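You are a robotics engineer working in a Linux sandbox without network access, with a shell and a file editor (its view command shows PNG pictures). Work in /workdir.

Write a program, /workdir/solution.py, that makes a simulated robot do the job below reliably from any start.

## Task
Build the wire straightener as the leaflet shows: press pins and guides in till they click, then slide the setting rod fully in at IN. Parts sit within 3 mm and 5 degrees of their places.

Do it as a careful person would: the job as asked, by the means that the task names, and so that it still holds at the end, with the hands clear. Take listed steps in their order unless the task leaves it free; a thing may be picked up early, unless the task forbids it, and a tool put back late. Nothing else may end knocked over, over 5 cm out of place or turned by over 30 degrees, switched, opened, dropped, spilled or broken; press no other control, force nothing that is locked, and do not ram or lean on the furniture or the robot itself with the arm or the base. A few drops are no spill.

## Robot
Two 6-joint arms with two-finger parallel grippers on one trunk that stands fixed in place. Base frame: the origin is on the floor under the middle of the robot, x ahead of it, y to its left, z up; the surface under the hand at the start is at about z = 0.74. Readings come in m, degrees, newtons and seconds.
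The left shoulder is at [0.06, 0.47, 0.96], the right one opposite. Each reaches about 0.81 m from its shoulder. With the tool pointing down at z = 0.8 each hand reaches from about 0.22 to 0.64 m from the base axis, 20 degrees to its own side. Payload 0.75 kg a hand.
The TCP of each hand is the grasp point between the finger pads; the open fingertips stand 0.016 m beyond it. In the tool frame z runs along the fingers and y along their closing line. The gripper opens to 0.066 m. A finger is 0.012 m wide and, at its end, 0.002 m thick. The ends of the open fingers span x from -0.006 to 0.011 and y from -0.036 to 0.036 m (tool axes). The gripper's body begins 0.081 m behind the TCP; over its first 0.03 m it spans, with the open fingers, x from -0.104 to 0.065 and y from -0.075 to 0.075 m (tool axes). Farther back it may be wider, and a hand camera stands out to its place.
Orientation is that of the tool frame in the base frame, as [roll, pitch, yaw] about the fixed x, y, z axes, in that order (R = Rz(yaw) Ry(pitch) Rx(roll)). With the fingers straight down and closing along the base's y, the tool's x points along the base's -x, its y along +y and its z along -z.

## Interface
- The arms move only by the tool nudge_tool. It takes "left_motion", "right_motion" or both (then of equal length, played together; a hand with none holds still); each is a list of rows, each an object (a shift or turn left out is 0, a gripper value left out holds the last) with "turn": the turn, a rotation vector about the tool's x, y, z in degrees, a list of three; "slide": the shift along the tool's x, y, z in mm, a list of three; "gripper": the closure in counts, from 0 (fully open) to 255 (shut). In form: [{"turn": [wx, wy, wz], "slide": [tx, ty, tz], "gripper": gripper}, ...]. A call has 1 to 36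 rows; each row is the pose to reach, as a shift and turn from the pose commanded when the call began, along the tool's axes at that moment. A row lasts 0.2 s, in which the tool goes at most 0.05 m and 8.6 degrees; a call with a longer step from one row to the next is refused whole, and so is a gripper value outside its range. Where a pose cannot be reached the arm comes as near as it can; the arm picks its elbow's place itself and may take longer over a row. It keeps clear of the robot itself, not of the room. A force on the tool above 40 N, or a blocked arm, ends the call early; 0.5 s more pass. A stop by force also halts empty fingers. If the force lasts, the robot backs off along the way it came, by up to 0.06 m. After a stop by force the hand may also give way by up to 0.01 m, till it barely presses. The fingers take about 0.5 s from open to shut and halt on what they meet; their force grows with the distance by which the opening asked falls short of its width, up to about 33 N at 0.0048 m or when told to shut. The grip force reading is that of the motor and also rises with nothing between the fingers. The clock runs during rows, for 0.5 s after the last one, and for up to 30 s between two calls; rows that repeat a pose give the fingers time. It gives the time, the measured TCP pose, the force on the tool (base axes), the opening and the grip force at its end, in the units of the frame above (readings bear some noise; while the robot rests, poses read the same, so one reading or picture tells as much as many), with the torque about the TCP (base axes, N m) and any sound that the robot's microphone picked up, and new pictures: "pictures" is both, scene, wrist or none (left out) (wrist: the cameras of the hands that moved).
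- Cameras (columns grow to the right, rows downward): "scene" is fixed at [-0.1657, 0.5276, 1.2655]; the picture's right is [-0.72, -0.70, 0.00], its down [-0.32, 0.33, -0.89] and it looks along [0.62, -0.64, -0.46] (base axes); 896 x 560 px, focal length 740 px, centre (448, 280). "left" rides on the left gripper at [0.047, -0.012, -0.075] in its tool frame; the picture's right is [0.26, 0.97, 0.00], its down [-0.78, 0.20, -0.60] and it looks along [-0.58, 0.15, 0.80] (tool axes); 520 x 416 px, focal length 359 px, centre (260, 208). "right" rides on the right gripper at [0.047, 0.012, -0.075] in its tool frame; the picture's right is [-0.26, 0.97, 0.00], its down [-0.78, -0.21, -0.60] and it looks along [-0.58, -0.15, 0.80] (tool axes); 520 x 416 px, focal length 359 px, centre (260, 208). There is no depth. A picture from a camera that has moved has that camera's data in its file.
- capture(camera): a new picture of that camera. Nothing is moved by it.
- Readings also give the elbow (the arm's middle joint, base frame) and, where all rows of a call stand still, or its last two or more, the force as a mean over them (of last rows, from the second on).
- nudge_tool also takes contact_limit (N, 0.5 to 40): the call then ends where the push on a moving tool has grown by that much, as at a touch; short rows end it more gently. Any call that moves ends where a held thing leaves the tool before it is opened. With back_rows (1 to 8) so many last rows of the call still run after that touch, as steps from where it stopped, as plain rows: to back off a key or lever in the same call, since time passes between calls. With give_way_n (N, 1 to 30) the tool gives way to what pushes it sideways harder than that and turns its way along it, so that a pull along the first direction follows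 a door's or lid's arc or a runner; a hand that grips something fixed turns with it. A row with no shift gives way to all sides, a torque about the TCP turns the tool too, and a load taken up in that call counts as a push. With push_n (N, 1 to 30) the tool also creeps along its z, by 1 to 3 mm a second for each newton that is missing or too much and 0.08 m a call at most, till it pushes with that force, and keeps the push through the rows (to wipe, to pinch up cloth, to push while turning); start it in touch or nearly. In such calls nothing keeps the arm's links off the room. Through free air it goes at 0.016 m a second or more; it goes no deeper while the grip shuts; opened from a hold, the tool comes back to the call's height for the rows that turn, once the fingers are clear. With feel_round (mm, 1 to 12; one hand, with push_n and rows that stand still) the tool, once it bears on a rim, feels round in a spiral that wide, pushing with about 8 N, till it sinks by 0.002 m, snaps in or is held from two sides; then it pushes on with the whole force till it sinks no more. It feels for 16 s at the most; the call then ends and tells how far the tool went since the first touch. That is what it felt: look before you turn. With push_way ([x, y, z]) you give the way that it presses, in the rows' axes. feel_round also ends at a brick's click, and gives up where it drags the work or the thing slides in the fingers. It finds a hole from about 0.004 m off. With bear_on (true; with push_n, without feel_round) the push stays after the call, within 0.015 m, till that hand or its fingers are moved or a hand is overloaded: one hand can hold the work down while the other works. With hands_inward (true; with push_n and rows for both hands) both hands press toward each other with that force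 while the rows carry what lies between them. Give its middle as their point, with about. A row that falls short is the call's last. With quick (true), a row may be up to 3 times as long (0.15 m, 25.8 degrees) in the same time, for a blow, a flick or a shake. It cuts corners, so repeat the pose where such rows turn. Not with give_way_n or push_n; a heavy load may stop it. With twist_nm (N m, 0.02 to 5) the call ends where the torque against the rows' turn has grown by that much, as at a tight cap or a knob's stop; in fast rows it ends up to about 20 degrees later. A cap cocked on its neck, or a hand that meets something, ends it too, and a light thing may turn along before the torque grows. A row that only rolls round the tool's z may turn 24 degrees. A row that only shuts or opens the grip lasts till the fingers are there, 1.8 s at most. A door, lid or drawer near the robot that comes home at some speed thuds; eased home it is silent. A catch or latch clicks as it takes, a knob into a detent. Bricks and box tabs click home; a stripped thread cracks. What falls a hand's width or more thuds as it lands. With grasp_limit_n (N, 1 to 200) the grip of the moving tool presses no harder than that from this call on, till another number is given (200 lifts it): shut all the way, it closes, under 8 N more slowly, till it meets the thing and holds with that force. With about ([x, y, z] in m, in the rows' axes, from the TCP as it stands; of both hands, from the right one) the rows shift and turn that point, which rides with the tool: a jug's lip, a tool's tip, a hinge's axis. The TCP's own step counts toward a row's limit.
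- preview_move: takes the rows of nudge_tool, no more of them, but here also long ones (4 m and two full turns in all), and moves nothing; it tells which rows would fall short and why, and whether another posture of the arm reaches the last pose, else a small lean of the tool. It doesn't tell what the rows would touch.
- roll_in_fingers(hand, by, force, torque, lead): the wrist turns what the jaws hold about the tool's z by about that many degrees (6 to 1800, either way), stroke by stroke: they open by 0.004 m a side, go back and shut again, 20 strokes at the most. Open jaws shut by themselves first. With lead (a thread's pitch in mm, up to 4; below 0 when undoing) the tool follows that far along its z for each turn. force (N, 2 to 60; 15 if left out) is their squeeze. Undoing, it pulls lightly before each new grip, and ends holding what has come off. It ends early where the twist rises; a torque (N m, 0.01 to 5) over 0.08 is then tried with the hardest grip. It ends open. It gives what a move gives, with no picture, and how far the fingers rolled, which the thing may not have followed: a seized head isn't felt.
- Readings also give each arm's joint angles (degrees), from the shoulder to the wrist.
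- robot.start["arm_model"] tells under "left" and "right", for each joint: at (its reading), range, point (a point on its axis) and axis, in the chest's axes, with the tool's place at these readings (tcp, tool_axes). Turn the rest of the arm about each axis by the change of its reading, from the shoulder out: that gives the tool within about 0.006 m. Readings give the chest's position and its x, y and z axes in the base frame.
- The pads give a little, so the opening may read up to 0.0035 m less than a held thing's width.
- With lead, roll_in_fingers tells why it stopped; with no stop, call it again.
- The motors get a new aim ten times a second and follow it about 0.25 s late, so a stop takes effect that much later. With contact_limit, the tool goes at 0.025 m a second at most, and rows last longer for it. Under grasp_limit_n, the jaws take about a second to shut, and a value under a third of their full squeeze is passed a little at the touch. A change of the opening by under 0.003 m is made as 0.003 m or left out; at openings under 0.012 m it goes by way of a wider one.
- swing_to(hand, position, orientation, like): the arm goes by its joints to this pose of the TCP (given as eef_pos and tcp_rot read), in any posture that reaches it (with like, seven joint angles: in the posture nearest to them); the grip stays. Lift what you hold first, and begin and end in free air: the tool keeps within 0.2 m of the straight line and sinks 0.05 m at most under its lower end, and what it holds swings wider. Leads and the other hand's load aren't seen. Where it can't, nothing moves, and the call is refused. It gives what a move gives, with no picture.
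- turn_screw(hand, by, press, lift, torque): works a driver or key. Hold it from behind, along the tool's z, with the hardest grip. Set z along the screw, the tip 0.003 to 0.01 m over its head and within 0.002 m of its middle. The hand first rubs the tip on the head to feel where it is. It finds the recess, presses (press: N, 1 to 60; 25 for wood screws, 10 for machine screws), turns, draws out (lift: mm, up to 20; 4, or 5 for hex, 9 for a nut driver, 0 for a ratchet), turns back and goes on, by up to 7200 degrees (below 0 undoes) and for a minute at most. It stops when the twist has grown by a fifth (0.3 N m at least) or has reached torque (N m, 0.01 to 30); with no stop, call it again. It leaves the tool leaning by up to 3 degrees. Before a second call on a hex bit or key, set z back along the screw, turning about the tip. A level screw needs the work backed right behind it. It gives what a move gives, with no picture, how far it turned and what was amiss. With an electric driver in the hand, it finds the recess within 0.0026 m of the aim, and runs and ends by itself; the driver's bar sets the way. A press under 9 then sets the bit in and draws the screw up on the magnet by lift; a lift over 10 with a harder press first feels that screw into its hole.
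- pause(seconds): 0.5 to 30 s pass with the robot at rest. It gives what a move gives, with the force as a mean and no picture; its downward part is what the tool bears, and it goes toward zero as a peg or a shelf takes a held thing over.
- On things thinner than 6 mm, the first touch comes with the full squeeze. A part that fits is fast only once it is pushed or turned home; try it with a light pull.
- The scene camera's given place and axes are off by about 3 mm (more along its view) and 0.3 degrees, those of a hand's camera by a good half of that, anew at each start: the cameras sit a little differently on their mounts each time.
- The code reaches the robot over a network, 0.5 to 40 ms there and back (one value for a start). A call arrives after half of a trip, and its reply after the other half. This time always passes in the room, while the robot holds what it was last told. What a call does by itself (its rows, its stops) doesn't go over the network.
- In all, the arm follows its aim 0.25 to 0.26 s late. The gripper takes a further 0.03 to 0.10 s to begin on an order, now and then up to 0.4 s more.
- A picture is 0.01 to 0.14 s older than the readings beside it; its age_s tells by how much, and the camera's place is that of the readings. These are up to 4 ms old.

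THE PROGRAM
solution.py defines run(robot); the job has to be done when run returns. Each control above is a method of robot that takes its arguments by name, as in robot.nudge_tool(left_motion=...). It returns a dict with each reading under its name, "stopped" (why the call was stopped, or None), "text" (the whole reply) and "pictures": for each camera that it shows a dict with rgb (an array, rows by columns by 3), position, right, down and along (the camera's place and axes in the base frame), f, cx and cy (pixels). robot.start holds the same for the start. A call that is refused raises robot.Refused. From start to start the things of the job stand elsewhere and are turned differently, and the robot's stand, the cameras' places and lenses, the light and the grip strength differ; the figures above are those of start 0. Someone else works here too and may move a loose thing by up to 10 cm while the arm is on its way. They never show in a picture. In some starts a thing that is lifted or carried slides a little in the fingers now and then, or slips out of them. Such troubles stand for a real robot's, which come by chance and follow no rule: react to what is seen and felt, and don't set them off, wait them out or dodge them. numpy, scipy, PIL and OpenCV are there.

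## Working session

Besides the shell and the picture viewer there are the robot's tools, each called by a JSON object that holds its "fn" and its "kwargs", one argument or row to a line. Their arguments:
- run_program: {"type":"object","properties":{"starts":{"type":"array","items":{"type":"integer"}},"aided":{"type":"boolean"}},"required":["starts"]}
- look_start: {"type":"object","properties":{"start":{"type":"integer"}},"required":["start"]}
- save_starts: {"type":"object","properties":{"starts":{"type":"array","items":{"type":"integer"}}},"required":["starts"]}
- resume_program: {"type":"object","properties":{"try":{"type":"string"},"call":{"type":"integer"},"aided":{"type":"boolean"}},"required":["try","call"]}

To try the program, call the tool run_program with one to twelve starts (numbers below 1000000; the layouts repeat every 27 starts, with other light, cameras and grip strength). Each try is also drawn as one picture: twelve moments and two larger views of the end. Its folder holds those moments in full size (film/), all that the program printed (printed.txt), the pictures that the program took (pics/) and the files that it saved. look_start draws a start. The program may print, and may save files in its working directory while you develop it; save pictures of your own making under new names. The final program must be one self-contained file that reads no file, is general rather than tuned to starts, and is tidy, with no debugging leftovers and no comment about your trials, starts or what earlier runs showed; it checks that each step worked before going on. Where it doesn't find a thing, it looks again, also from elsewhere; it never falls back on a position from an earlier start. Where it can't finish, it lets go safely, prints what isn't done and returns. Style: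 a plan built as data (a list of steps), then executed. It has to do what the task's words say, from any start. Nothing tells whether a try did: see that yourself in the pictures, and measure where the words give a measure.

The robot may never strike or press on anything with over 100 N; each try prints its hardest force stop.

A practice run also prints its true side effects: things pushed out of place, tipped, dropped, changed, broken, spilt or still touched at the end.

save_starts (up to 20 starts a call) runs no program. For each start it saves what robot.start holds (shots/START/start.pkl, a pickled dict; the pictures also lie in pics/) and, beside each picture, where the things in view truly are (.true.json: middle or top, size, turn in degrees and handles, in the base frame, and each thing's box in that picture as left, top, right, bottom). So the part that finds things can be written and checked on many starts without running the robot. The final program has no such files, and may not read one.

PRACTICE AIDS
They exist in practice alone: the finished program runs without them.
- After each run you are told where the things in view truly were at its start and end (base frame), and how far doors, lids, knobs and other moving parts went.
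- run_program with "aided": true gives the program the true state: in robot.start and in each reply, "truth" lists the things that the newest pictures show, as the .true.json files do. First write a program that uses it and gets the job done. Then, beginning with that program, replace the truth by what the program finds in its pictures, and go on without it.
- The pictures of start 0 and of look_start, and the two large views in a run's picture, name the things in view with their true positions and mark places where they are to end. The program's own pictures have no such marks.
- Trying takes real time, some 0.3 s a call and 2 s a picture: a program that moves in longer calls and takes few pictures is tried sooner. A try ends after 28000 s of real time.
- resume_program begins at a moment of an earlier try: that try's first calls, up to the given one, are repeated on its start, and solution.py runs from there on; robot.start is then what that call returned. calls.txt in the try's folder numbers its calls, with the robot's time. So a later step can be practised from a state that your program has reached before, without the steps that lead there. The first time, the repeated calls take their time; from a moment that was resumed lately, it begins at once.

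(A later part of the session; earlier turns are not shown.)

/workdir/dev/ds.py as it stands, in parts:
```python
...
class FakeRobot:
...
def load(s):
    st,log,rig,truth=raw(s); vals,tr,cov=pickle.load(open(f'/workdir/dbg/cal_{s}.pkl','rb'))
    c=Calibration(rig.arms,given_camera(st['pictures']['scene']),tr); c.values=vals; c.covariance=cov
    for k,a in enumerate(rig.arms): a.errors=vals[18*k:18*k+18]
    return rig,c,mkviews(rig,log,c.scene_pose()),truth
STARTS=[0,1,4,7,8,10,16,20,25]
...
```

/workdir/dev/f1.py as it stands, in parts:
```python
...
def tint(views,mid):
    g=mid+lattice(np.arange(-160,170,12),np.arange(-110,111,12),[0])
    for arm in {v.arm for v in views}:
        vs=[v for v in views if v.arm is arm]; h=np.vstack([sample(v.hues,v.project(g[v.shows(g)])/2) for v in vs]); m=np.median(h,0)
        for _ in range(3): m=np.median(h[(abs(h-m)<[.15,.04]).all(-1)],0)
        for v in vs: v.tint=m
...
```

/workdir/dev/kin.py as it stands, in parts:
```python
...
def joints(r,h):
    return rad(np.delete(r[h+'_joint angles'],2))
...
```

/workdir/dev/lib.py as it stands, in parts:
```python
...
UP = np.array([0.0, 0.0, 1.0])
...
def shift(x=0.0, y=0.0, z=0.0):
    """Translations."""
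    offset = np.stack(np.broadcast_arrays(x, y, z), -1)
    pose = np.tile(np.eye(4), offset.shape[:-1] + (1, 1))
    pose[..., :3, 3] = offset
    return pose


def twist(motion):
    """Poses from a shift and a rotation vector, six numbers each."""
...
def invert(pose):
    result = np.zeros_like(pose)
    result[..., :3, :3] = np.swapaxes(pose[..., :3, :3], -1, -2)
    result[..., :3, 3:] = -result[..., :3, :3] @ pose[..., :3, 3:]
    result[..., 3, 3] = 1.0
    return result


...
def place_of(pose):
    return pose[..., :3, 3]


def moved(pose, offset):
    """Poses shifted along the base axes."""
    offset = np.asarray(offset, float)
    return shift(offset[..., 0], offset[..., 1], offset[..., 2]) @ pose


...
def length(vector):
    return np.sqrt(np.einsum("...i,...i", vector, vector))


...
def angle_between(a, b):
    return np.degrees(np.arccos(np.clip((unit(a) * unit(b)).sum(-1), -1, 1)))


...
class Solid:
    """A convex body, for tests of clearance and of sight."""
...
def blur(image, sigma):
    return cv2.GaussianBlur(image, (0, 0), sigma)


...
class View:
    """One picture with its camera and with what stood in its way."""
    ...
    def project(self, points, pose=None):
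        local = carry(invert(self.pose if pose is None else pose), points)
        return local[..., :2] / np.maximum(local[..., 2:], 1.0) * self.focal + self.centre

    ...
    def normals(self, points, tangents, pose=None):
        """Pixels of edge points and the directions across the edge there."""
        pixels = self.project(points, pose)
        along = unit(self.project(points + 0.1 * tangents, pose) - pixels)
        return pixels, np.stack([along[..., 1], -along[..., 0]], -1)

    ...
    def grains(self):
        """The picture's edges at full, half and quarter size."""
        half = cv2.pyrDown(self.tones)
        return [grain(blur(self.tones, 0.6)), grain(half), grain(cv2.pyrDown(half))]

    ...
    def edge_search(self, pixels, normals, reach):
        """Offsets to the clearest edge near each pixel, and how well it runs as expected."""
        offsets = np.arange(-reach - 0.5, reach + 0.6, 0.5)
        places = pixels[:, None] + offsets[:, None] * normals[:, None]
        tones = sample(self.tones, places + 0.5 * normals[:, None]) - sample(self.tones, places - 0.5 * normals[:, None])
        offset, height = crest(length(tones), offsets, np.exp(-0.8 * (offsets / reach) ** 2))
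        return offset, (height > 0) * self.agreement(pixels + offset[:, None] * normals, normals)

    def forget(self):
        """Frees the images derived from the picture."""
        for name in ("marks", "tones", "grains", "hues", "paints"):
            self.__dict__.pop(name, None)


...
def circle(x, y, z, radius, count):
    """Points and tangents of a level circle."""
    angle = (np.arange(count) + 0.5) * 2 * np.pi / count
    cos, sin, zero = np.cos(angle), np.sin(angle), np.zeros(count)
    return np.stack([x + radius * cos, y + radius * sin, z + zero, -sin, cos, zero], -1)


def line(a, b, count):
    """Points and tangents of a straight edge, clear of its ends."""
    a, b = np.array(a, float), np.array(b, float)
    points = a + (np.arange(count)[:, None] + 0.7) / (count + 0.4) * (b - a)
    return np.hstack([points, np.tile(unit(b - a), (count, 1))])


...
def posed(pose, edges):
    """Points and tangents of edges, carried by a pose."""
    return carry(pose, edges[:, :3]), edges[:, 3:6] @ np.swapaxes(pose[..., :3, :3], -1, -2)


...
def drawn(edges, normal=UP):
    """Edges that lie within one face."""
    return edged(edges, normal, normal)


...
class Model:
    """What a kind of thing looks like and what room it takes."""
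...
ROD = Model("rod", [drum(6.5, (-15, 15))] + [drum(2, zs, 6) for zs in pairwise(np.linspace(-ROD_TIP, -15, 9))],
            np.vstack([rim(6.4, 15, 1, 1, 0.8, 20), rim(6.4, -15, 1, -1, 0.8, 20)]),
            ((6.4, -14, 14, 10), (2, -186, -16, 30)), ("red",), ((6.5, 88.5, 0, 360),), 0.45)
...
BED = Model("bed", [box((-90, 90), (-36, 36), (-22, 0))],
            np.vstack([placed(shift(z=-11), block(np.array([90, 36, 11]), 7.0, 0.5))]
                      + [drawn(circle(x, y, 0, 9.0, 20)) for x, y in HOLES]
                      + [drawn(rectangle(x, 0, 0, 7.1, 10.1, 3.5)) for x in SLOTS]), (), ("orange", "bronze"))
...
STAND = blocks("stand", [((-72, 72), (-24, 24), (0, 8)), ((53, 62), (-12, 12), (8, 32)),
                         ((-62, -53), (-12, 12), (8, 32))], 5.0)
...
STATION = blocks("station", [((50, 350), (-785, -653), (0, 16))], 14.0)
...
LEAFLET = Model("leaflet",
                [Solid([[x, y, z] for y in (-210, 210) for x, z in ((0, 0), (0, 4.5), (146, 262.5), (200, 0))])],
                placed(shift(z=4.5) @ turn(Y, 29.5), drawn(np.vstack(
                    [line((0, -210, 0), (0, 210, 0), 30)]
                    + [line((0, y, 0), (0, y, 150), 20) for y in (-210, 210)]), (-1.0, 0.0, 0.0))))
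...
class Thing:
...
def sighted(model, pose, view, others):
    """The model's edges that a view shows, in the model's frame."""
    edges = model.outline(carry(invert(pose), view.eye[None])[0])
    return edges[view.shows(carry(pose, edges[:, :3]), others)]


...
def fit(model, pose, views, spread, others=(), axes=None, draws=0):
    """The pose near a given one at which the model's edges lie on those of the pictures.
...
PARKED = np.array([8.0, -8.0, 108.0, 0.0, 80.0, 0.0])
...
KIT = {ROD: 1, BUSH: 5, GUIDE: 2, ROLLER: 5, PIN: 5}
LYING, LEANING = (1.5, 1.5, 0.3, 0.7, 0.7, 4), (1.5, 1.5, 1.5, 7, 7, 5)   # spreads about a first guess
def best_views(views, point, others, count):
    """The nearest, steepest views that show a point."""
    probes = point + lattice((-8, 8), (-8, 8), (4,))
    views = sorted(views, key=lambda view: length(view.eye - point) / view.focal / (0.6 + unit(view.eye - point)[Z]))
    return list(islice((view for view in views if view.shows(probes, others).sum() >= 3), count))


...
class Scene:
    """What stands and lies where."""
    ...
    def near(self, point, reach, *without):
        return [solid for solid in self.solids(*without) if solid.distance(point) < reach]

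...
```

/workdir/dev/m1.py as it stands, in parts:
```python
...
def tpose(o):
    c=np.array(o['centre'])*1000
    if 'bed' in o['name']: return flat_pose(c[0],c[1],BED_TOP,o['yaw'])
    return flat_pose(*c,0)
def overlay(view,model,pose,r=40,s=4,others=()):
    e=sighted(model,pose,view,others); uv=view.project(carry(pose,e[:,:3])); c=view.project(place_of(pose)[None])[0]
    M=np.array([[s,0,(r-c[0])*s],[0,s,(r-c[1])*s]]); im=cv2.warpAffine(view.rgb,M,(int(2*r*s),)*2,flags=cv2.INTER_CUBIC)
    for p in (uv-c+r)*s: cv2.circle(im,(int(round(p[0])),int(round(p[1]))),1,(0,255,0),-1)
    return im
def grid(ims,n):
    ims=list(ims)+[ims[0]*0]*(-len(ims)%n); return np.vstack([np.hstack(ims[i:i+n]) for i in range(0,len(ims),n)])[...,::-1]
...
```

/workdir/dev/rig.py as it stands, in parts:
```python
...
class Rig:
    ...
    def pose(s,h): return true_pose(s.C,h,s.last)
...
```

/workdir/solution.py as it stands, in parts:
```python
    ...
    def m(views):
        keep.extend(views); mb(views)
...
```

{"fn": "run_program", "kwargs": {
  "starts": [29,30,32,33,36,38,39,40,41],
  "aided": true
}}

```text
start 29: the program ran to its end; ended at 67 s after 25 calls; force stops 0; side effects: none; picture: runs/012_start29/film.png
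truly, at the start (base frame, m): orange straightener bed middle [0.49, -0.055, 0.751], turned -90.0 degrees; long bronze bush middle [0.281, 0.032, 0.75], turned -20.0 degrees; white grooved roller middle [0.569, 0.22, 0.747], turned -98.0 degrees; long bronze bush middle [0.281, 0.235, 0.75], turned -69.0 degrees; white grooved roller middle [0.337, 0.166, 0.763], turned 159.0 degrees; long bronze bush middle [0.608, 0.048, 0.75], turned -91.0 degrees; white grooved roller middle [0.482, 0.162, 0.763], turned -165.0 degrees; long bronze bush middle [0.338, 0.232, 0.75], turned 32.0 degrees; white grooved roller middle [0.273, 0.183, 0.755], turned 68.0 degrees; long bronze bush middle [0.403, -0.129, 0.75], turned -2.0 degrees; white grooved roller middle [0.565, 0.029, 0.747], turned -91.0 degrees; red-handled setting rod middle [0.351, -0.052, 0.77], turned 178.0 degrees; steel axle pin middle [0.283, -0.154, 0.749], turned 64.0 degrees; steel axle pin middle [0.317, -0.344, 0.749], turned 98.0 degrees; steel axle pin middle [0.394, -0.212, 0.764], turned 53.0 degrees; steel axle pin middle [0.382, -0.353, 0.749], turned -43.0 degrees
truly, at the end (base frame, m): orange straightener bed middle [0.49, -0.055, 0.751], turned -90.0 degrees; white grooved roller middle [0.569, 0.22, 0.747], turned -98.0 degrees; long bronze bush middle [0.281, 0.235, 0.75], turned -69.0 degrees; white grooved roller middle [0.337, 0.166, 0.763], turned 159.0 degrees; white grooved roller middle [0.482, 0.162, 0.763], turned -165.0 degrees; long bronze bush middle [0.338, 0.232, 0.75], turned 32.0 degrees; white grooved roller middle [0.273, 0.183, 0.755], turned 68.0 degrees; long bronze bush middle [0.403, -0.129, 0.75], turned -2.0 degrees; white grooved roller middle [0.565,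 0.029, 0.747], turned -91.0 degrees; red-handled setting rod middle [0.351, -0.052, 0.77], turned 178.0 degrees; steel axle pin middle [0.283, -0.154, 0.749], turned 64.0 degrees; steel axle pin middle [0.317, -0.344, 0.749], turned 98.0 degrees; steel axle pin middle [0.394, -0.212, 0.764], turned 53.0 degrees; steel axle pin middle [0.382, -0.353, 0.749], turned -43.0 degrees; steel axle pin middle [0.421, -0.171, 0.749], turned -175.0 degrees; brass wire guide middle [0.484, -0.292, 0.762], turned -141.0 degrees

start 30: the program ran to its end; ended at 62 s after 25 calls; force stops 0; side effects: none; picture: runs/012_start30/film.png
truly, at the start (base frame, m): orange straightener bed middle [0.54, 0.045, 0.751], turned -90.0 degrees; long bronze bush middle [0.462, -0.013, 0.75], turned -38.0 degrees; white grooved roller middle [0.622, 0.093, 0.747], turned 93.0 degrees; long bronze bush middle [0.657, 0.153, 0.75], turned 47.0 degrees; white grooved roller middle [0.531, 0.331, 0.747], turned 130.0 degrees; long bronze bush middle [0.34, 0.06, 0.75], turned -126.0 degrees; white grooved roller middle [0.366, 0.199, 0.763], turned 172.0 degrees; long bronze bush middle [0.393, 0.319, 0.75], turned -38.0 degrees; white grooved roller middle [0.561, 0.174, 0.763], turned 35.0 degrees; long bronze bush middle [0.655, 0.229, 0.75], turned -137.0 degrees; white grooved roller middle [0.467, 0.258, 0.763], turned -122.0 degrees; red-handled setting rod middle [0.408, 0.04, 0.77], turned -180.0 degrees; steel axle pin middle [0.335, -0.088, 0.749], turned -81.0 degrees; steel axle pin middle [0.337, -0.256, 0.749], turned 166.0 degrees; steel axle pin middle [0.444, -0.112, 0.764], turned 53.0 degrees; steel axle pin middle [0.413, -0.246, 0.749],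 turned 121.0 degrees
truly, at the end (base frame, m): orange straightener bed middle [0.54, 0.045, 0.751], turned -90.0 degrees; long bronze bush middle [0.462, -0.013, 0.75], turned -38.0 degrees; white grooved roller middle [0.622, 0.093, 0.747], turned 93.0 degrees; long bronze bush middle [0.657, 0.153, 0.75], turned 47.0 degrees; white grooved roller middle [0.531, 0.331, 0.747], turned 130.0 degrees; long bronze bush middle [0.34, 0.06, 0.75], turned -126.0 degrees; white grooved roller middle [0.366, 0.199, 0.763], turned 172.0 degrees; long bronze bush middle [0.393, 0.319, 0.75], turned -38.0 degrees; white grooved roller middle [0.561, 0.174, 0.763], turned 35.0 degrees; long bronze bush middle [0.655, 0.229, 0.75], turned -137.0 degrees; white grooved roller middle [0.467, 0.258, 0.763], turned -122.0 degrees; red-handled setting rod middle [0.408, 0.04, 0.77], turned -180.0 degrees; steel axle pin middle [0.335, -0.088, 0.749], turned -81.0 degrees; steel axle pin middle [0.337, -0.256, 0.749], turned 166.0 degrees; steel axle pin middle [0.444, -0.112, 0.764], turned 53.0 degrees; steel axle pin middle [0.413, -0.246, 0.749], turned 121.0 degrees

start 32: the program ran to its end; ended at 69 s after 25 calls; force stops 0; side effects: none; picture: runs/012_start32/film.png
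truly, at the start (base frame, m): orange straightener bed middle [0.58, -0.117, 0.751], turned -102.0 degrees; long bronze bush middle [0.298, 0.062, 0.75], turned -152.0 degrees; white grooved roller middle [0.349, 0.0, 0.747], turned -70.0 degrees; long bronze bush middle [0.454, -0.087, 0.75], turned -155.0 degrees; white grooved roller middle [0.468, -0.198, 0.747], turned -104.0 degrees; long bronze bush middle [0.535, 0.011, 0.75], turned 92.0 degrees; white grooved roller middle [0.458, 0.115, 0.763], turned -21.0 degrees; long bronze bush middle [0.391, 0.106, 0.766], turned 156.0 degrees; white grooved roller middle [0.309, 0.122, 0.747], turned -11.0 degrees; long bronze bush middle [0.528, 0.091, 0.766], turned 170.0 degrees; white grooved roller middle [0.63, 0.162, 0.755], turned 16.0 degrees; red-handled setting rod middle [0.394, -0.107, 0.77], turned 180.0 degrees; steel axle pin middle [0.338, -0.269, 0.749], turned 77.0 degrees; steel axle pin middle [0.43, -0.413, 0.749], turned -5.0 degrees; steel axle pin middle [0.444, -0.262, 0.764], turned 53.0 degrees; steel axle pin middle [0.444, -0.328, 0.764], turned -75.0 degrees
truly, at the end (base frame, m): orange straightener bed middle [0.58, -0.117, 0.751], turned -102.0 degrees; long bronze bush middle [0.298, 0.062, 0.75], turned -152.0 degrees; white grooved roller middle [0.349, 0.0, 0.747], turned -70.0 degrees; long bronze bush middle [0.454, -0.087, 0.75], turned -155.0 degrees; white grooved roller middle [0.468, -0.198, 0.747], turned -104.0 degrees; long bronze bush middle [0.535, 0.011, 0.75], turned 92.0 degrees; white grooved roller middle [0.458, 0.115, 0.763], turned -21.0 degrees; long bronze bush middle [0.391, 0.106, 0.766], turned 156.0 degrees; white grooved roller middle [0.309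, 0.122, 0.747], turned -11.0 degrees; white grooved roller middle [0.63, 0.162, 0.755], turned 16.0 degrees; red-handled setting rod middle [0.394, -0.107, 0.77], turned 180.0 degrees; steel axle pin middle [0.338, -0.269, 0.749], turned 77.0 degrees; steel axle pin middle [0.43, -0.413, 0.749], turned -5.0 degrees; steel axle pin middle [0.444, -0.262, 0.764], turned 53.0 degrees; steel axle pin middle [0.444, -0.328, 0.764], turned -75.0 degrees; steel axle pin middle [0.506, -0.262, 0.764], turned -120.0 degrees

start 33: the program ran to its end; ended at 60 s after 25 calls; force stops 0; side effects: none; picture: runs/012_start33/film.png
truly, at the start (base frame, m): orange straightener bed middle [0.54, 0.045, 0.751], turned -90.0 degrees; long bronze bush middle [0.412, 0.329, 0.75], turned -137.0 degrees; white grooved roller middle [0.56, 0.244, 0.763], turned -8.0 degrees; long bronze bush middle [0.481, 0.105, 0.75], turned -25.0 degrees; white grooved roller middle [0.63, 0.12, 0.747], turned 105.0 degrees; long bronze bush middle [0.428, 0.142, 0.75], turned -141.0 degrees; white grooved roller middle [0.634, 0.206, 0.763], turned -149.0 degrees; long bronze bush middle [0.542, 0.33, 0.748], turned 9.0 degrees; white grooved roller middle [0.503, 0.181, 0.763], turned 115.0 degrees; long bronze bush middle [0.349, 0.33, 0.75], turned -172.0 degrees; white grooved roller middle [0.634, 0.326, 0.747], turned 19.0 degrees; red-handled setting rod middle [0.394, 0.043, 0.77], turned 180.0 degrees; steel axle pin middle [0.317, -0.011, 0.749], turned 28.0 degrees; steel axle pin middle [0.336, -0.14, 0.749], turned -83.0 degrees; steel axle pin middle [0.483, -0.135, 0.764], turned 43.0 degrees; steel axle pin middle [0.471, -0.2, 0.764], turned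 -85.0 degrees
truly, at the end (base frame, m): orange straightener bed middle [0.54, 0.045, 0.751], turned -90.0 degrees; long bronze bush middle [0.412, 0.329, 0.75], turned -137.0 degrees; white grooved roller middle [0.56, 0.244, 0.763], turned -8.0 degrees; long bronze bush middle [0.481, 0.105, 0.75], turned -25.0 degrees; white grooved roller middle [0.634, 0.206, 0.763], turned -149.0 degrees; long bronze bush middle [0.542, 0.33, 0.748], turned 9.0 degrees; white grooved roller middle [0.503, 0.181, 0.763], turned 115.0 degrees; long bronze bush middle [0.349, 0.33, 0.75], turned -172.0 degrees; white grooved roller middle [0.634, 0.326, 0.747], turned 19.0 degrees; red-handled setting rod middle [0.394, 0.043, 0.77], turned 180.0 degrees; steel axle pin middle [0.336, -0.14, 0.749], turned -83.0 degrees; steel axle pin middle [0.483, -0.135, 0.764], turned 43.0 degrees; steel axle pin middle [0.471, -0.2, 0.764], turned -85.0 degrees; steel axle pin middle [0.477, -0.034, 0.749], turned -8.0 degrees; brass wire guide middle [0.555, -0.242, 0.762], turned -39.0 degrees; brass wire guide middle [0.605, -0.156, 0.769], turned -100.0 degrees

start 36: the program ran to its end; ended at 64 s after 25 calls; force stops 0; side effects: none; picture: runs/012_start36/film.png
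truly, at the start (base frame, m): orange straightener bed middle [0.54, -0.005, 0.751], turned -90.0 degrees; long bronze bush middle [0.535, 0.283, 0.75], turned 180.0 degrees; white grooved roller middle [0.617, 0.102, 0.747], turned 92.0 degrees; long bronze bush middle [0.318, -0.042, 0.75], turned -128.0 degrees; white grooved roller middle [0.339, 0.281, 0.747], turned 104.0 degrees; long bronze bush middle [0.469, 0.147, 0.766], turned 156.0 degrees; white grooved roller middle [0.343, 0.193, 0.763], turned 18.0 degrees; long bronze bush middle [0.634, -0.063, 0.75], turned 172.0 degrees; white grooved roller middle [0.634, 0.281, 0.747], turned 75.0 degrees; long bronze bush middle [0.511, -0.12, 0.75], turned -12.0 degrees; white grooved roller middle [0.332, 0.092, 0.747], turned -176.0 degrees; red-handled setting rod middle [0.394, -0.007, 0.77], turned 180.0 degrees; steel axle pin middle [0.322, -0.176, 0.749], turned 92.0 degrees; steel axle pin middle [0.404, -0.303, 0.749], turned 46.0 degrees; steel axle pin middle [0.463, -0.12, 0.749], turned -10.0 degrees; steel axle pin middle [0.444, -0.228, 0.764], turned -75.0 degrees
truly, at the end (base frame, m): orange straightener bed middle [0.54, -0.005, 0.751], turned -90.0 degrees; long bronze bush middle [0.318, -0.042, 0.75], turned -128.0 degrees; long bronze bush middle [0.634, -0.063, 0.75], turned 172.0 degrees; long bronze bush middle [0.511, -0.12, 0.75], turned -12.0 degrees; white grooved roller middle [0.332, 0.092, 0.747], turned -176.0 degrees; red-handled setting rod middle [0.394, -0.007, 0.77], turned 180.0 degrees; steel axle pin middle [0.322, -0.176, 0.749], turned 92.0 degrees; steel axle pin middle [0.404, -0.303, 0.749], turned 46.0 degrees; steel axle pin middle [0.463, -0.12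, 0.749], turned -10.0 degrees; steel axle pin middle [0.444, -0.228, 0.764], turned -75.0 degrees; steel axle pin middle [0.506, -0.162, 0.764], turned -120.0 degrees; brass wire guide middle [0.496, -0.256, 0.762], turned -147.0 degrees; brass wire guide middle [0.616, -0.15, 0.749], turned 27.0 degrees; red timer cam middle [0.368, -0.388, 0.762], turned -101.0 degrees; flanged bronze bush middle [0.37, -0.453, 0.754], turned -84.0 degrees; yellow timer cam middle [0.429, -0.451, 0.763], turned -72.0 degrees

start 38: the program ran to its end; ended at 64 s after 25 calls; force stops 0; side effects: none; picture: runs/012_start38/film.png
truly, at the start (base frame, m): orange straightener bed middle [0.547, -0.04, 0.751], turned -96.0 degrees; long bronze bush middle [0.648, 0.055, 0.75], turned -148.0 degrees; white grooved roller middle [0.317, 0.245, 0.747], turned -126.0 degrees; long bronze bush middle [0.475, 0.004, 0.75], turned -74.0 degrees; white grooved roller middle [0.436, 0.208, 0.763], turned -136.0 degrees; long bronze bush middle [0.474, 0.153, 0.766], turned 90.0 degrees; white grooved roller middle [0.691, 0.196, 0.747], turned -118.0 degrees; long bronze bush middle [0.336, 0.037, 0.75], turned 172.0 degrees; white grooved roller middle [0.522, 0.228, 0.747], turned -59.0 degrees; long bronze bush middle [0.376, 0.136, 0.766], turned 48.0 degrees; white grooved roller middle [0.588, 0.186, 0.763], turned 55.0 degrees; red-handled setting rod middle [0.394, -0.049, 0.77], turned 176.0 degrees; steel axle pin middle [0.396, -0.209, 0.764], turned 158.0 degrees; steel axle pin middle [0.417, -0.358, 0.749], turned -9.0 degrees; steel axle pin middle [0.458, -0.21, 0.764], turned 52.0 degrees; steel axle pin middle [0.489, -0.357, 0.749], turned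 179.0 degrees
truly, at the end (base frame, m): orange straightener bed middle [0.547, -0.04, 0.751], turned -96.0 degrees; white grooved roller middle [0.317, 0.245, 0.747], turned -126.0 degrees; long bronze bush middle [0.475, 0.004, 0.75], turned -74.0 degrees; white grooved roller middle [0.436, 0.208, 0.763], turned -136.0 degrees; long bronze bush middle [0.474, 0.153, 0.766], turned 90.0 degrees; long bronze bush middle [0.336, 0.037, 0.75], turned 172.0 degrees; white grooved roller middle [0.522, 0.228, 0.747], turned -59.0 degrees; long bronze bush middle [0.376, 0.136, 0.766], turned 48.0 degrees; white grooved roller middle [0.588, 0.186, 0.763], turned 55.0 degrees; red-handled setting rod middle [0.394, -0.049, 0.77], turned 176.0 degrees; steel axle pin middle [0.396, -0.209, 0.764], turned 158.0 degrees; steel axle pin middle [0.417, -0.358, 0.749], turned -9.0 degrees; steel axle pin middle [0.458, -0.21, 0.764], turned 52.0 degrees; steel axle pin middle [0.489, -0.357, 0.749], turned 179.0 degrees; steel axle pin middle [0.52, -0.21, 0.764], turned -120.0 degrees; brass wire guide middle [0.551, -0.339, 0.746], turned 116.0 degrees

start 39: the program ran to its end; ended at 67 s after 25 calls; force stops 0; side effects: none; picture: runs/012_start39/film.png
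truly, at the start (base frame, m): orange straightener bed middle [0.54, 0.045, 0.751], turned -90.0 degrees; long bronze bush middle [0.472, 0.015, 0.75], turned -8.0 degrees; white grooved roller middle [0.37, 0.324, 0.747], turned 47.0 degrees; long bronze bush middle [0.459, 0.338, 0.75], turned 131.0 degrees; white grooved roller middle [0.618, 0.19, 0.763], turned 20.0 degrees; long bronze bush middle [0.45, 0.148, 0.748], turned -180.0 degrees; white grooved roller middle [0.614, 0.055, 0.747], turned -18.0 degrees; long bronze bush middle [0.353, 0.171, 0.766], turned 74.0 degrees; white grooved roller middle [0.55, 0.237, 0.763], turned -72.0 degrees; long bronze bush middle [0.327, 0.245, 0.75], turned -175.0 degrees; white grooved roller middle [0.607, 0.332, 0.747], turned -106.0 degrees; red-handled setting rod middle [0.387, 0.036, 0.77], turned 173.0 degrees; steel axle pin middle [0.321, -0.08, 0.749], turned -50.0 degrees; steel axle pin middle [0.336, -0.165, 0.749], turned 130.0 degrees; steel axle pin middle [0.461, -0.023, 0.749], turned -1.0 degrees; steel axle pin middle [0.483, -0.206, 0.764], turned -82.0 degrees
truly, at the end (base frame, m): orange straightener bed middle [0.54, 0.045, 0.751], turned -90.0 degrees; long bronze bush middle [0.472, 0.015, 0.75], turned -8.0 degrees; white grooved roller middle [0.37, 0.324, 0.747], turned 47.0 degrees; long bronze bush middle [0.459, 0.338, 0.75], turned 131.0 degrees; white grooved roller middle [0.618, 0.19, 0.763], turned 20.0 degrees; long bronze bush middle [0.45, 0.148, 0.748], turned -180.0 degrees; white grooved roller middle [0.614, 0.055, 0.747], turned -18.0 degrees; long bronze bush middle [0.353, 0.171, 0.766], turned 74.0 degrees; white grooved roller middle [0.55, 0.237, 0.763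], turned -72.0 degrees; long bronze bush middle [0.327, 0.245, 0.75], turned -175.0 degrees; white grooved roller middle [0.607, 0.332, 0.747], turned -106.0 degrees; red-handled setting rod middle [0.387, 0.036, 0.77], turned 173.0 degrees; steel axle pin middle [0.321, -0.08, 0.749], turned -50.0 degrees; steel axle pin middle [0.336, -0.165, 0.749], turned 130.0 degrees; steel axle pin middle [0.461, -0.023, 0.749], turned -1.0 degrees; steel axle pin middle [0.483, -0.206, 0.764], turned -82.0 degrees

start 40: the program ran to its end; ended at 61 s after 25 calls; force stops 0; side effects: none; picture: runs/012_start40/film.png
truly, at the start (base frame, m): orange straightener bed middle [0.496, -0.001, 0.751], turned -85.0 degrees; long bronze bush middle [0.271, 0.289, 0.75], turned -106.0 degrees; white grooved roller middle [0.32, 0.27, 0.747], turned -167.0 degrees; long bronze bush middle [0.452, 0.208, 0.766], turned 25.0 degrees; white grooved roller middle [0.619, 0.238, 0.747], turned -173.0 degrees; long bronze bush middle [0.283, -0.081, 0.75], turned 144.0 degrees; white grooved roller middle [0.554, 0.162, 0.763], turned -11.0 degrees; long bronze bush middle [0.376, 0.084, 0.75], turned 82.0 degrees; white grooved roller middle [0.271, 0.028, 0.747], turned -131.0 degrees; long bronze bush middle [0.266, 0.108, 0.75], turned 157.0 degrees; white grooved roller middle [0.566, 0.267, 0.757], turned -1.0 degrees; red-handled setting rod middle [0.344, -0.007, 0.77], turned 180.0 degrees; steel axle pin middle [0.332, -0.162, 0.764], turned 158.0 degrees; steel axle pin middle [0.311, -0.303, 0.749], turned -122.0 degrees; steel axle pin middle [0.394, -0.162, 0.764], turned 53.0 degrees; steel axle pin middle [0.45, -0.311, 0.749], turned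 -5.0 degrees
truly, at the end (base frame, m): orange straightener bed middle [0.496, -0.001, 0.751], turned -85.0 degrees; long bronze bush middle [0.271, 0.289, 0.75], turned -106.0 degrees; white grooved roller middle [0.32, 0.27, 0.747], turned -167.0 degrees; long bronze bush middle [0.452, 0.208, 0.766], turned 25.0 degrees; white grooved roller middle [0.619, 0.238, 0.747], turned -173.0 degrees; long bronze bush middle [0.283, -0.081, 0.75], turned 144.0 degrees; white grooved roller middle [0.554, 0.162, 0.763], turned -11.0 degrees; long bronze bush middle [0.376, 0.084, 0.75], turned 82.0 degrees; white grooved roller middle [0.271, 0.028, 0.747], turned -131.0 degrees; long bronze bush middle [0.266, 0.108, 0.75], turned 157.0 degrees; white grooved roller middle [0.566, 0.267, 0.757], turned -1.0 degrees; red-handled setting rod middle [0.344, -0.007, 0.77], turned 180.0 degrees; steel axle pin middle [0.332, -0.162, 0.764], turned 158.0 degrees; steel axle pin middle [0.311, -0.303, 0.749], turned -122.0 degrees; steel axle pin middle [0.394, -0.162, 0.764], turned 53.0 degrees; steel axle pin middle [0.45, -0.311, 0.749], turned -5.0 degrees

start 41: the program ran to its end; ended at 63 s after 25 calls; force stops 0; side effects: none; picture: runs/012_start41/film.png
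truly, at the start (base frame, m): orange straightener bed middle [0.566, -0.001, 0.751], turned -89.0 degrees; long bronze bush middle [0.44, -0.09, 0.75], turned -2.0 degrees; white grooved roller middle [0.55, 0.125, 0.763], turned -3.0 degrees; long bronze bush middle [0.47, 0.272, 0.75], turned 60.0 degrees; white grooved roller middle [0.463, 0.032, 0.747], turned -145.0 degrees; long bronze bush middle [0.639, -0.052, 0.75], turned -37.0 degrees; white grooved roller middle [0.669, 0.274, 0.747], turned -132.0 degrees; long bronze bush middle [0.546, 0.175, 0.766], turned 6.0 degrees; white grooved roller middle [0.456, 0.122, 0.763], turned 58.0 degrees; long bronze bush middle [0.648, 0.142, 0.75], turned 66.0 degrees; white grooved roller middle [0.323, 0.164, 0.755], turned -1.0 degrees; red-handled setting rod middle [0.363, -0.008, 0.77], turned 179.0 degrees; steel axle pin middle [0.313, -0.138, 0.749], turned -57.0 degrees; steel axle pin middle [0.339, -0.253, 0.749], turned 96.0 degrees; steel axle pin middle [0.444, -0.162, 0.764], turned 53.0 degrees; steel axle pin middle [0.433, -0.302, 0.749], turned -10.0 degrees
truly, at the end (base frame, m): orange straightener bed middle [0.566, -0.001, 0.751], turned -89.0 degrees; long bronze bush middle [0.44, -0.09, 0.75], turned -2.0 degrees; white grooved roller middle [0.55, 0.125, 0.763], turned -3.0 degrees; white grooved roller middle [0.463, 0.032, 0.747], turned -145.0 degrees; long bronze bush middle [0.639, -0.052, 0.75], turned -37.0 degrees; white grooved roller middle [0.669, 0.274, 0.747], turned -132.0 degrees; long bronze bush middle [0.546, 0.175, 0.766], turned 6.0 degrees; long bronze bush middle [0.648, 0.142, 0.75], turned 66.0 degrees; white grooved roller middle [0.323, 0.164, 0.755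], turned -1.0 degrees; red-handled setting rod middle [0.363, -0.008, 0.77], turned 179.0 degrees; steel axle pin middle [0.313, -0.138, 0.749], turned -57.0 degrees; steel axle pin middle [0.444, -0.162, 0.764], turned 53.0 degrees; steel axle pin middle [0.433, -0.302, 0.749], turned -10.0 degrees; steel axle pin middle [0.506, -0.162, 0.764], turned -120.0 degrees; brass wire guide middle [0.512, -0.322, 0.746], turned 60.0 degrees; brass wire guide middle [0.587, -0.215, 0.762], turned 7.0 degrees
```

```bash
cd /workdir; for d in runs/012_*; do echo -n "$d "; cut -c1-400 $d/log.txt | sed 's/[0-9]:[a-z][a-z]0.[6-9][0-9] //g'; done; free -m | head -2
```

```text
runs/012_start29 [0, 0, 0, 0, 0] 8:--0.00 8:pi0.53 7:pi0.53 6:pi0.53 6:--0.00 5:--0.00 5:--0.00 5:--0.00 4:--0.00 4:--0.00 4:pi0.51 4:--0.00 3:--0.00 3:--0.00 3:pi0.35 3:--0.00 3:--0.00 3:pi0.59 3:--0.00 3:--0.00 3:--0.00 3:--0.00 3:pi0.47 3:--0.00 3:pi0.32 3:--0.00 cpu 33 rss 292
runs/012_start30 [0, 0, 0, 0, 0] cpu 32 rss 291
runs/012_start32 [0, 0, 0, 0, 0] 7:--0.00 7:pi0.58 7:pi0.54 6:pi0.54 5:--0.00 4:--0.00 4:--0.00 4:--0.00 3:--0.00 3:--0.00 3:--0.00 3:--0.00 3:--0.00 3:--0.00 3:--0.00 3:--0.00 3:--0.00 3:--0.00 3:--0.00 3:--0.00 3:--0.00 3:--0.00 3:--0.00 3:--0.00 3:--0.00 3:pi0.59 cpu 34 rss 291
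runs/012_start33 [0, 0, 0, 0, 0] 7:ro0.34 6:pi0.51 5:--0.00 4:--0.00 3:--0.00 3:--0.00 3:--0.00 3:pi0.42 3:--0.00 3:--0.00 3:--0.00 3:pi0.32 3:--0.00 3:--0.00 3:--0.00 3:--0.00 3:--0.00 3:--0.00 3:--0.00 3:--0.00 3:--0.00 2:--0.00 2:--0.00 2:--0.00 2:--0.00 cpu 30 rss 288
runs/012_start36 [0, 0, 0, 0, 0] 8:gu0.54 7:--0.00 7:pi0.57 7:gu0.54 6:--0.00 5:--0.00 5:--0.00 5:--0.00 5:--0.00 4:pi0.49 4:--0.00 4:--0.00 4:--0.00 4:--0.00 4:--0.00 3:--0.00 3:--0.00 3:gu0.40 3:--0.00 3:gu0.55 cpu 37 rss 289
runs/012_start38 [0, 0, 0, 0, 0] 6:pi0.51 6:--0.00 6:--0.00 5:--0.00 5:pi0.59 cpu 28 rss 289
runs/012_start39 [0, 0, 0, 0, 0] 5:bu0.56 5:--0.00 4:--0.00 4:--0.00 4:--0.00 4:--0.00 4:--0.00 4:--0.00 4:--0.00 3:--0.00 3:bu0.56 3:--0.00 3:--0.00 3:--0.00 3:--0.00 3:--0.00 3:--0.00 3:bu0.41 3:--0.00 2:--0.00 2:--0.00 2:--0.00 2:--0.00 2:--0.00 2:--0.00 cpu 28 rss 292
runs/012_start40 [0, 0, 0, 0, 0] 7:--0.00 cpu 34 rss 290
runs/012_start41 [0, 0, 0, 0, 0] 8:--0.00 cpu 30 rss 289
               total        used        free      shared  buff/cache   available
Mem:            3984         359        3353          13         494        3625
```

```bash
cd /workdir/dev; export OMP_NUM_THREADS=1 OPENBLAS_NUM_THREADS=1; cat > mp.py <<'E'
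from m1 import *
import lib
MODELS={m.name:m for m in list(KIT)+[STATION,LEAFLET,STAND,BED]}
def scene_of(L):
    sc=Scene(np.array([P for n,P in L if n=='tray']))
    for n,P in L:
        if n in('station','leaflet','stand','bed'): setattr(sc,n,Thing(MODELS[n],P))
        elif n!='tray': sc.loose.append(Thing(MODELS[n],P))
    return sc
def maps():
    out={}
    for f in sorted(glob.glob('/workdir/runs/*/map.pkl')): out.setdefault(int(f.split('start')[1].split('/')[0])%27,f)
    for s in STARTS: out.setdefault(s,None)
    return dict(sorted(out.items()))
def loadmap(k,views=True,cls=None):
    f=maps()[k] if isinstance(k,int) else k
    if f is None:
        rig,c,V,truth=load(k); e=(cls or Explorer)(rig.robot); e.scene=scene_of(pickle.load(open(f'../dbg/map_{k}.pkl','rb')))
        for a,b in zip(e.arms,rig.arms): a.errors=b.errors; a.joints=PARKED.copy()
        import f1; f1.tint(V,e.scene.middle); return e,V
    d=pickle.load(open(f,'rb')); e=(cls or Explorer)(FakeRobot(d['start'])); e.scene=scene_of(d['things']); V=[]
    for a,er in zip(e.arms,d['errors']): a.errors=er; a.joints=PARKED.copy()
    for i,q,P,png,fo,ce,bl in d['views'] if views else ():
        v=View(dict(rgb=cv2.imdecode(png,1),f=fo,cx=ce[0]+.5,cy=ce[1]+.5),P,None if i is None else e.arms[i]); v.joints=q; v.blockers=[Solid(*b) for b in bl]; v.tint=d['tints'][2 if i is None else i]; V.append(v)
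    return e,V
def ov2(view,model,pose,r,s,others=()):
    im=overlay(view,Model('',[],drawn(line((0,0,0),(0,0,.1),1),-UP)),pose,r,s); e=sighted(model,pose,view,others); uv,n=view.normals(*posed(pose,e)); off,cl=view.edge_search(uv,n,1.5); c=view.project(place_of(pose)[None])[0]
    for p,g in zip((uv-c+r)*s,(cl>.25)&(abs(off)<1)): cv2.circle(im,(int(round(p[0])),int(round(p[1]))),1,(0,255,0) if g else (255,0,255),-1)
    return im
E
cat > f4.py <<'E'
from mp import *
ims=[]
for k in (2,6,9,12):
    e,V=loadmap(k)
    for t in e.scene.loose:
        o=e.scene.near(t.place,70,t); vs=best_views(V,t.place,o,5); f=fit(t.model,t.pose,vs,LYING,o)
        if f.support<.56 and t.model is not ROD:
            print(k,t.model.name,t.place,angle_between(t.pose[:3,2],UP),f.support,f.count); ims+=([ov2(v,t.model,t.pose,39,4,o) for v in vs]+[np.zeros((312,312,3),'u1')]*5)[:5]
cv2.imwrite('../dbg/a.png',grid(ims[:25],5))
E
python3 f4.py
```

```text
2 pin [ 419.44 -170.54  748.25] 78.81680712340301 0.48464053339177443 218
2 pin [ 378.34 -354.42  748.43] 79.85737836851689 0.5318587794319107 267
6 pin [474.64 -29.89 748.91] 79.72153192414056 0.5091993547116938 338
9 guide [ 614.75 -149.98  748.32] 89.86062880189647 0.5425552555106243 304
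12 bush [458.92 345.88 750.15] 0.9388174002096019 0.5540316515651078 215
```

View /workdir/dbg/a.png

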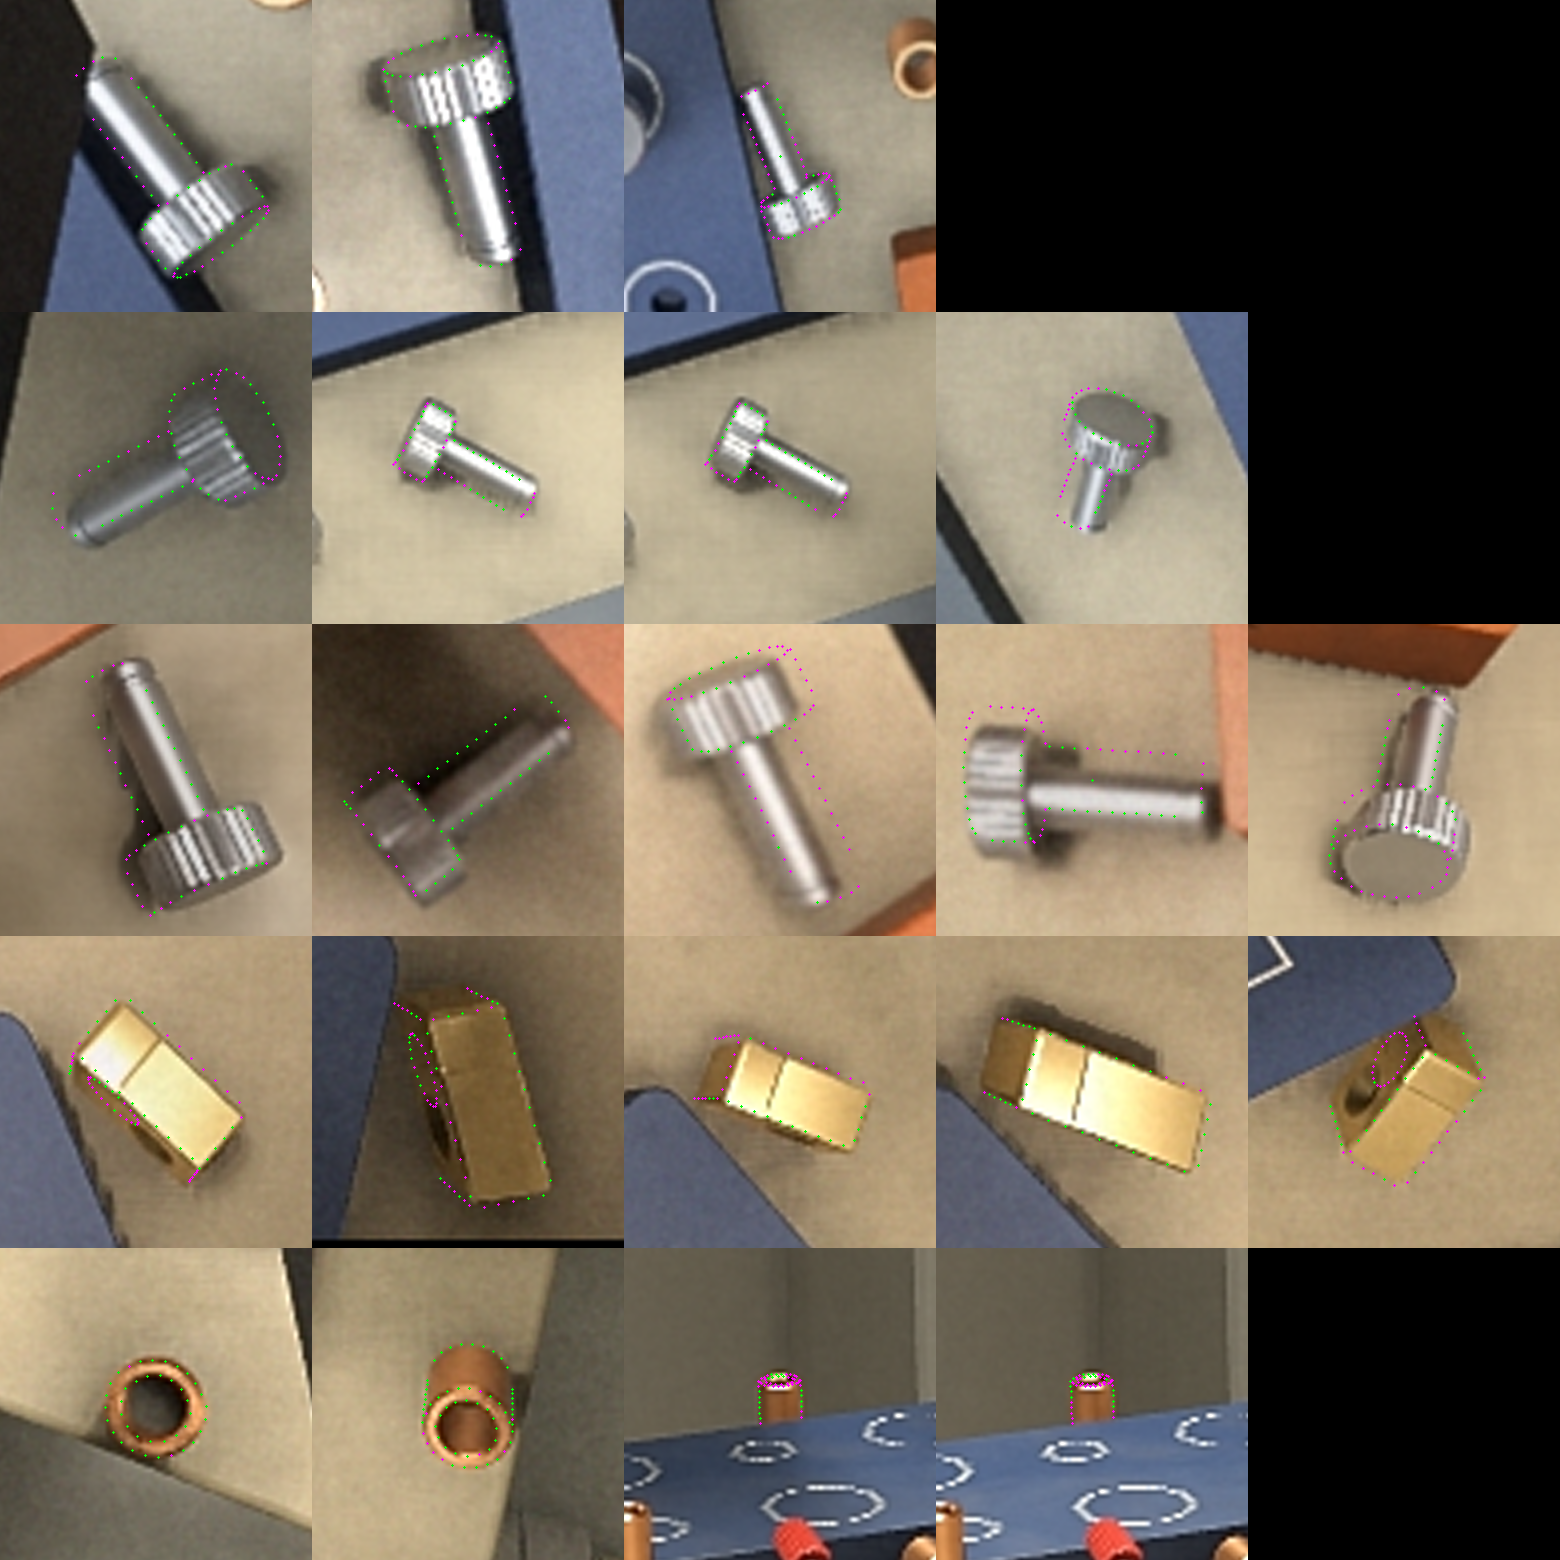

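```bash
cd /workdir/dev; export OMP_NUM_THREADS=1 OPENBLAS_NUM_THREADS=1; cat > f5.py <<'E'
from mp import *
import sys,json
e,V=loadmap(2); print([v.joints.round().tolist() for v in V[4:] if v.arm][-10:])
def variant(wl,wc,wg,sig):
    def tones(self):
        r,g,b=cv2.split(cv2.log(blur(self.rgb.astype(np.float32),0.7)+20))
        return cv2.merge([wl*(r+g+b)/3,blur(wc*(r-b),sig),blur(wg*(g-.5*r-.5*b),sig)])
    return tones
old=View.tones.func; oldg=View.grains.func
def newgr(self):
    def grain(logs):
        across, down = (cv2.Sobel(logs, -1, *order, scale=0.125) for order in ((1, 0), (0, 1)))
        xx, yy, xy = (cv2.transform(a * b, np.ones((1, 3))) for a, b in ((across, across), (down, down), (across, down)))
        scale = 0.5 * (xx + yy) + 0.5 * cv2.dilate(xx + yy, np.ones((3, 3), np.uint8)) + FL ** 2
        return cv2.merge([(xx - yy) / scale, 2 * xy / scale])
    half=cv2.pyrDown(self.tones); return [grain(blur(self.tones,.6)),grain(half),grain(cv2.pyrDown(half))]
from functools import cached_property
def setv(t,g):
    View.tones=cached_property(t); View.tones.__set_name__(View,'tones'); View.grains=cached_property(g); View.grains.__set_name__(View,'grains')
cases=[]
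for k in (2,6,9,1,8,11,13):
    e,V=loadmap(k); T=[o for f in glob.glob(f'../shots/{k}/pics/*.true.json') for o in json.load(open(f))['things']]
    o=[o for o in T if 'bed' in o['name']][0]; off=(e.scene.bed.place-place_of(tpose(o)))*[1,1,0]
    for t in e.scene.loose:
        if t.model is ROD: continue
        ts=[np.array(o['centre'])*1000+off for o in T if t.model.name in o['name'].split()]; p=min(ts,key=lambda p:length(p-t.place)) if ts else t.place
        if length(p-t.place)>6: p=t.place
        o=e.scene.near(t.place,70,t); cases.append((t.model.name+('L' if angle_between(t.pose[:3,2],UP)>60 else ''),t.model,moved(t.pose,(p-t.place)*[1,1,0]),best_views(V,t.place,o,4),o))
rng=np.random.default_rng(1); N=rng.normal(size=(len(cases),6))*[1.2,1.2,0,0,0,3]
for name,t,g,FL in [('old',old,oldg,0)]+[(str(a),variant(*a[:4]),newgr,a[4]) for a in((1,2,2,.6,.02),(1,4,4,.8,.025),(1,6,6,1,.03))]:
    setv(t,g); R=defaultdict(list); lastv=[]
    for (n,m,P,vs,o),dx in zip(cases,N):
        for v in lastv:
            if v not in vs: v.forget()
        lastv=vs; S=shift(*place_of(P)); P0=S@twist(dx)@invert(S)@P
        f=fit(m,P0,vs,LYING,o,draws=120); one=[fit(m,P0,[v],LYING,o,draws=120) for v in vs[:2]]
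        R[n].append([f.support,length((place_of(f.pose)-place_of(P))[:2])]+[length((place_of(h.pose)-place_of(P))[:2]) for h in one])
    for v in lastv: v.forget()
    print(name,' | '.join('%s %d: s %.2f/%.2f e %.1f/%.1f one %.1f/%.1f'%(n,len(r),np.mean(np.array(r)[:,0]),np.min(np.array(r)[:,0]),np.mean(np.array(r)[:,1]),np.max(np.array(r)[:,1]),np.mean(np.array(r)[:,2:]),np.max(np.array(r)[:,2:])) for n,r in sorted(R.items()) if len(r)>4))
E
time python3 f5.py
```

```text
[[23.0, 3.0, 120.0, 12.0, 79.0, -9.0], [6.0, 0.0, 129.0, 53.0, 45.0, 40.0], [19.0, 22.0, 93.0, 22.0, 41.0, 97.0], [36.0, 27.0, 89.0, -7.0, 25.0, 152.0], [43.0, 37.0, 71.0, 10.0, 33.0, 126.0], [40.0, 56.0, 32.0, 21.0, 107.0, 61.0], [12.0, 36.0, 76.0, 36.0, 98.0, 18.0], [69.0, 38.0, 77.0, -34.0, 106.0, -52.0], [81.0, 26.0, 96.0, -59.0, 61.0, -95.0], [49.0, 45.0, 54.0, -11.0, 55.0, -147.0]]Traceback (most recent call last):
  File "/workdir/dev/f5.py", line 39, in <module>
    print(name,' | '.join('%s %d: s %.2f/%.2f e %.1f/%.1f one %.1f/%.1f'%(n,len(r),np.mean(np.array(r)[:,0]),np.min(np.array(r)[:,0]),np.mean(np.array(r)[:,1]),np.max(np.array(r)[:,1]),np.mean(np.array(r)[:,2:]),np.max(np.array(r)[:,2:])) for n,r in sorted(R.items()) if len(r)>4))
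               ~~~~~~~~~~^^^^^^^^^^^^^^^^^^^^^^^^^^^^^^^^^^^^^^^^^^^^^^^^^^^^^^^^^^^^^^^^^^^^^^^^^^^^^^^^^^^^^^^^^^^^^^^^^^^^^^^^^^^^^^^^^^^^^^^^^^^^^^^^^^^^^^^^^^^^^^^^^^^^^^^^^^^^^^^^^^^^^^^^^^^^^^^^^^^^^^^^^^^^^^^^^^^^^^^^^^^^^^^^^^^^^^^^^^^^^^^^^^^^^^^^^^^^^^^^^^^^^^^^^^^^^^^
  File "/workdir/dev/f5.py", line 39, in <genexpr>
    print(name,' | '.join('%s %d: s %.2f/%.2f e %.1f/%.1f one %.1f/%.1f'%(n,len(r),np.mean(np.array(r)[:,0]),np.min(np.array(r)[:,0]),np.mean(np.array(r)[:,1]),np.max(np.array(r)[:,1]),np.mean(np.array(r)[:,2:]),np.max(np.array(r)[:,2:])) for n,r in sorted(R.items()) if len(r)>4))
                                                                                           ~~~~~~~~^^^
ValueError: setting an array element with a sequence. The requested array has an inhomogeneous shape after 1 dimensions. The detected shape was (34,) + inhomogeneous part.

real	0m41.183s
user	0m38.434s
sys	0m2.711s
```

```bash
cd /workdir/dev; export OMP_NUM_THREADS=1 OPENBLAS_NUM_THREADS=1; sed -i 's/for v in vs\[:2\]\]/for v in (vs*2)[:2]]/; s/^e,V=loadmap(2); print.*//' f5.py; sed -i 's/^rng=np.random.default_rng(1);/print(np.bincount([sum(v.arm is not None for v in c[3]) for c in cases])); rng=np.random.default_rng(1);/' f5.py; time python3 f5.py
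```

```text
[ 1  5 10 15 88]Traceback (most recent call last):
  File "/workdir/dev/f5.py", line 39, in <module>
    print(name,' | '.join('%s %d: s %.2f/%.2f e %.1f/%.1f one %.1f/%.1f'%(n,len(r),np.mean(np.array(r)[:,0]),np.min(np.array(r)[:,0]),np.mean(np.array(r)[:,1]),np.max(np.array(r)[:,1]),np.mean(np.array(r)[:,2:]),np.max(np.array(r)[:,2:])) for n,r in sorted(R.items()) if len(r)>4))
               ~~~~~~~~~~^^^^^^^^^^^^^^^^^^^^^^^^^^^^^^^^^^^^^^^^^^^^^^^^^^^^^^^^^^^^^^^^^^^^^^^^^^^^^^^^^^^^^^^^^^^^^^^^^^^^^^^^^^^^^^^^^^^^^^^^^^^^^^^^^^^^^^^^^^^^^^^^^^^^^^^^^^^^^^^^^^^^^^^^^^^^^^^^^^^^^^^^^^^^^^^^^^^^^^^^^^^^^^^^^^^^^^^^^^^^^^^^^^^^^^^^^^^^^^^^^^^^^^^^^^^^^^^
  File "/workdir/dev/f5.py", line 39, in <genexpr>
    print(name,' | '.join('%s %d: s %.2f/%.2f e %.1f/%.1f one %.1f/%.1f'%(n,len(r),np.mean(np.array(r)[:,0]),np.min(np.array(r)[:,0]),np.mean(np.array(r)[:,1]),np.max(np.array(r)[:,1]),np.mean(np.array(r)[:,2:]),np.max(np.array(r)[:,2:])) for n,r in sorted(R.items()) if len(r)>4))
                                                                                           ~~~~~~~~^^^
ValueError: setting an array element with a sequence. The requested array has an inhomogeneous shape after 1 dimensions. The detected shape was (34,) + inhomogeneous part.

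real	0m33.187s
user	0m30.925s
sys	0m2.251s
```

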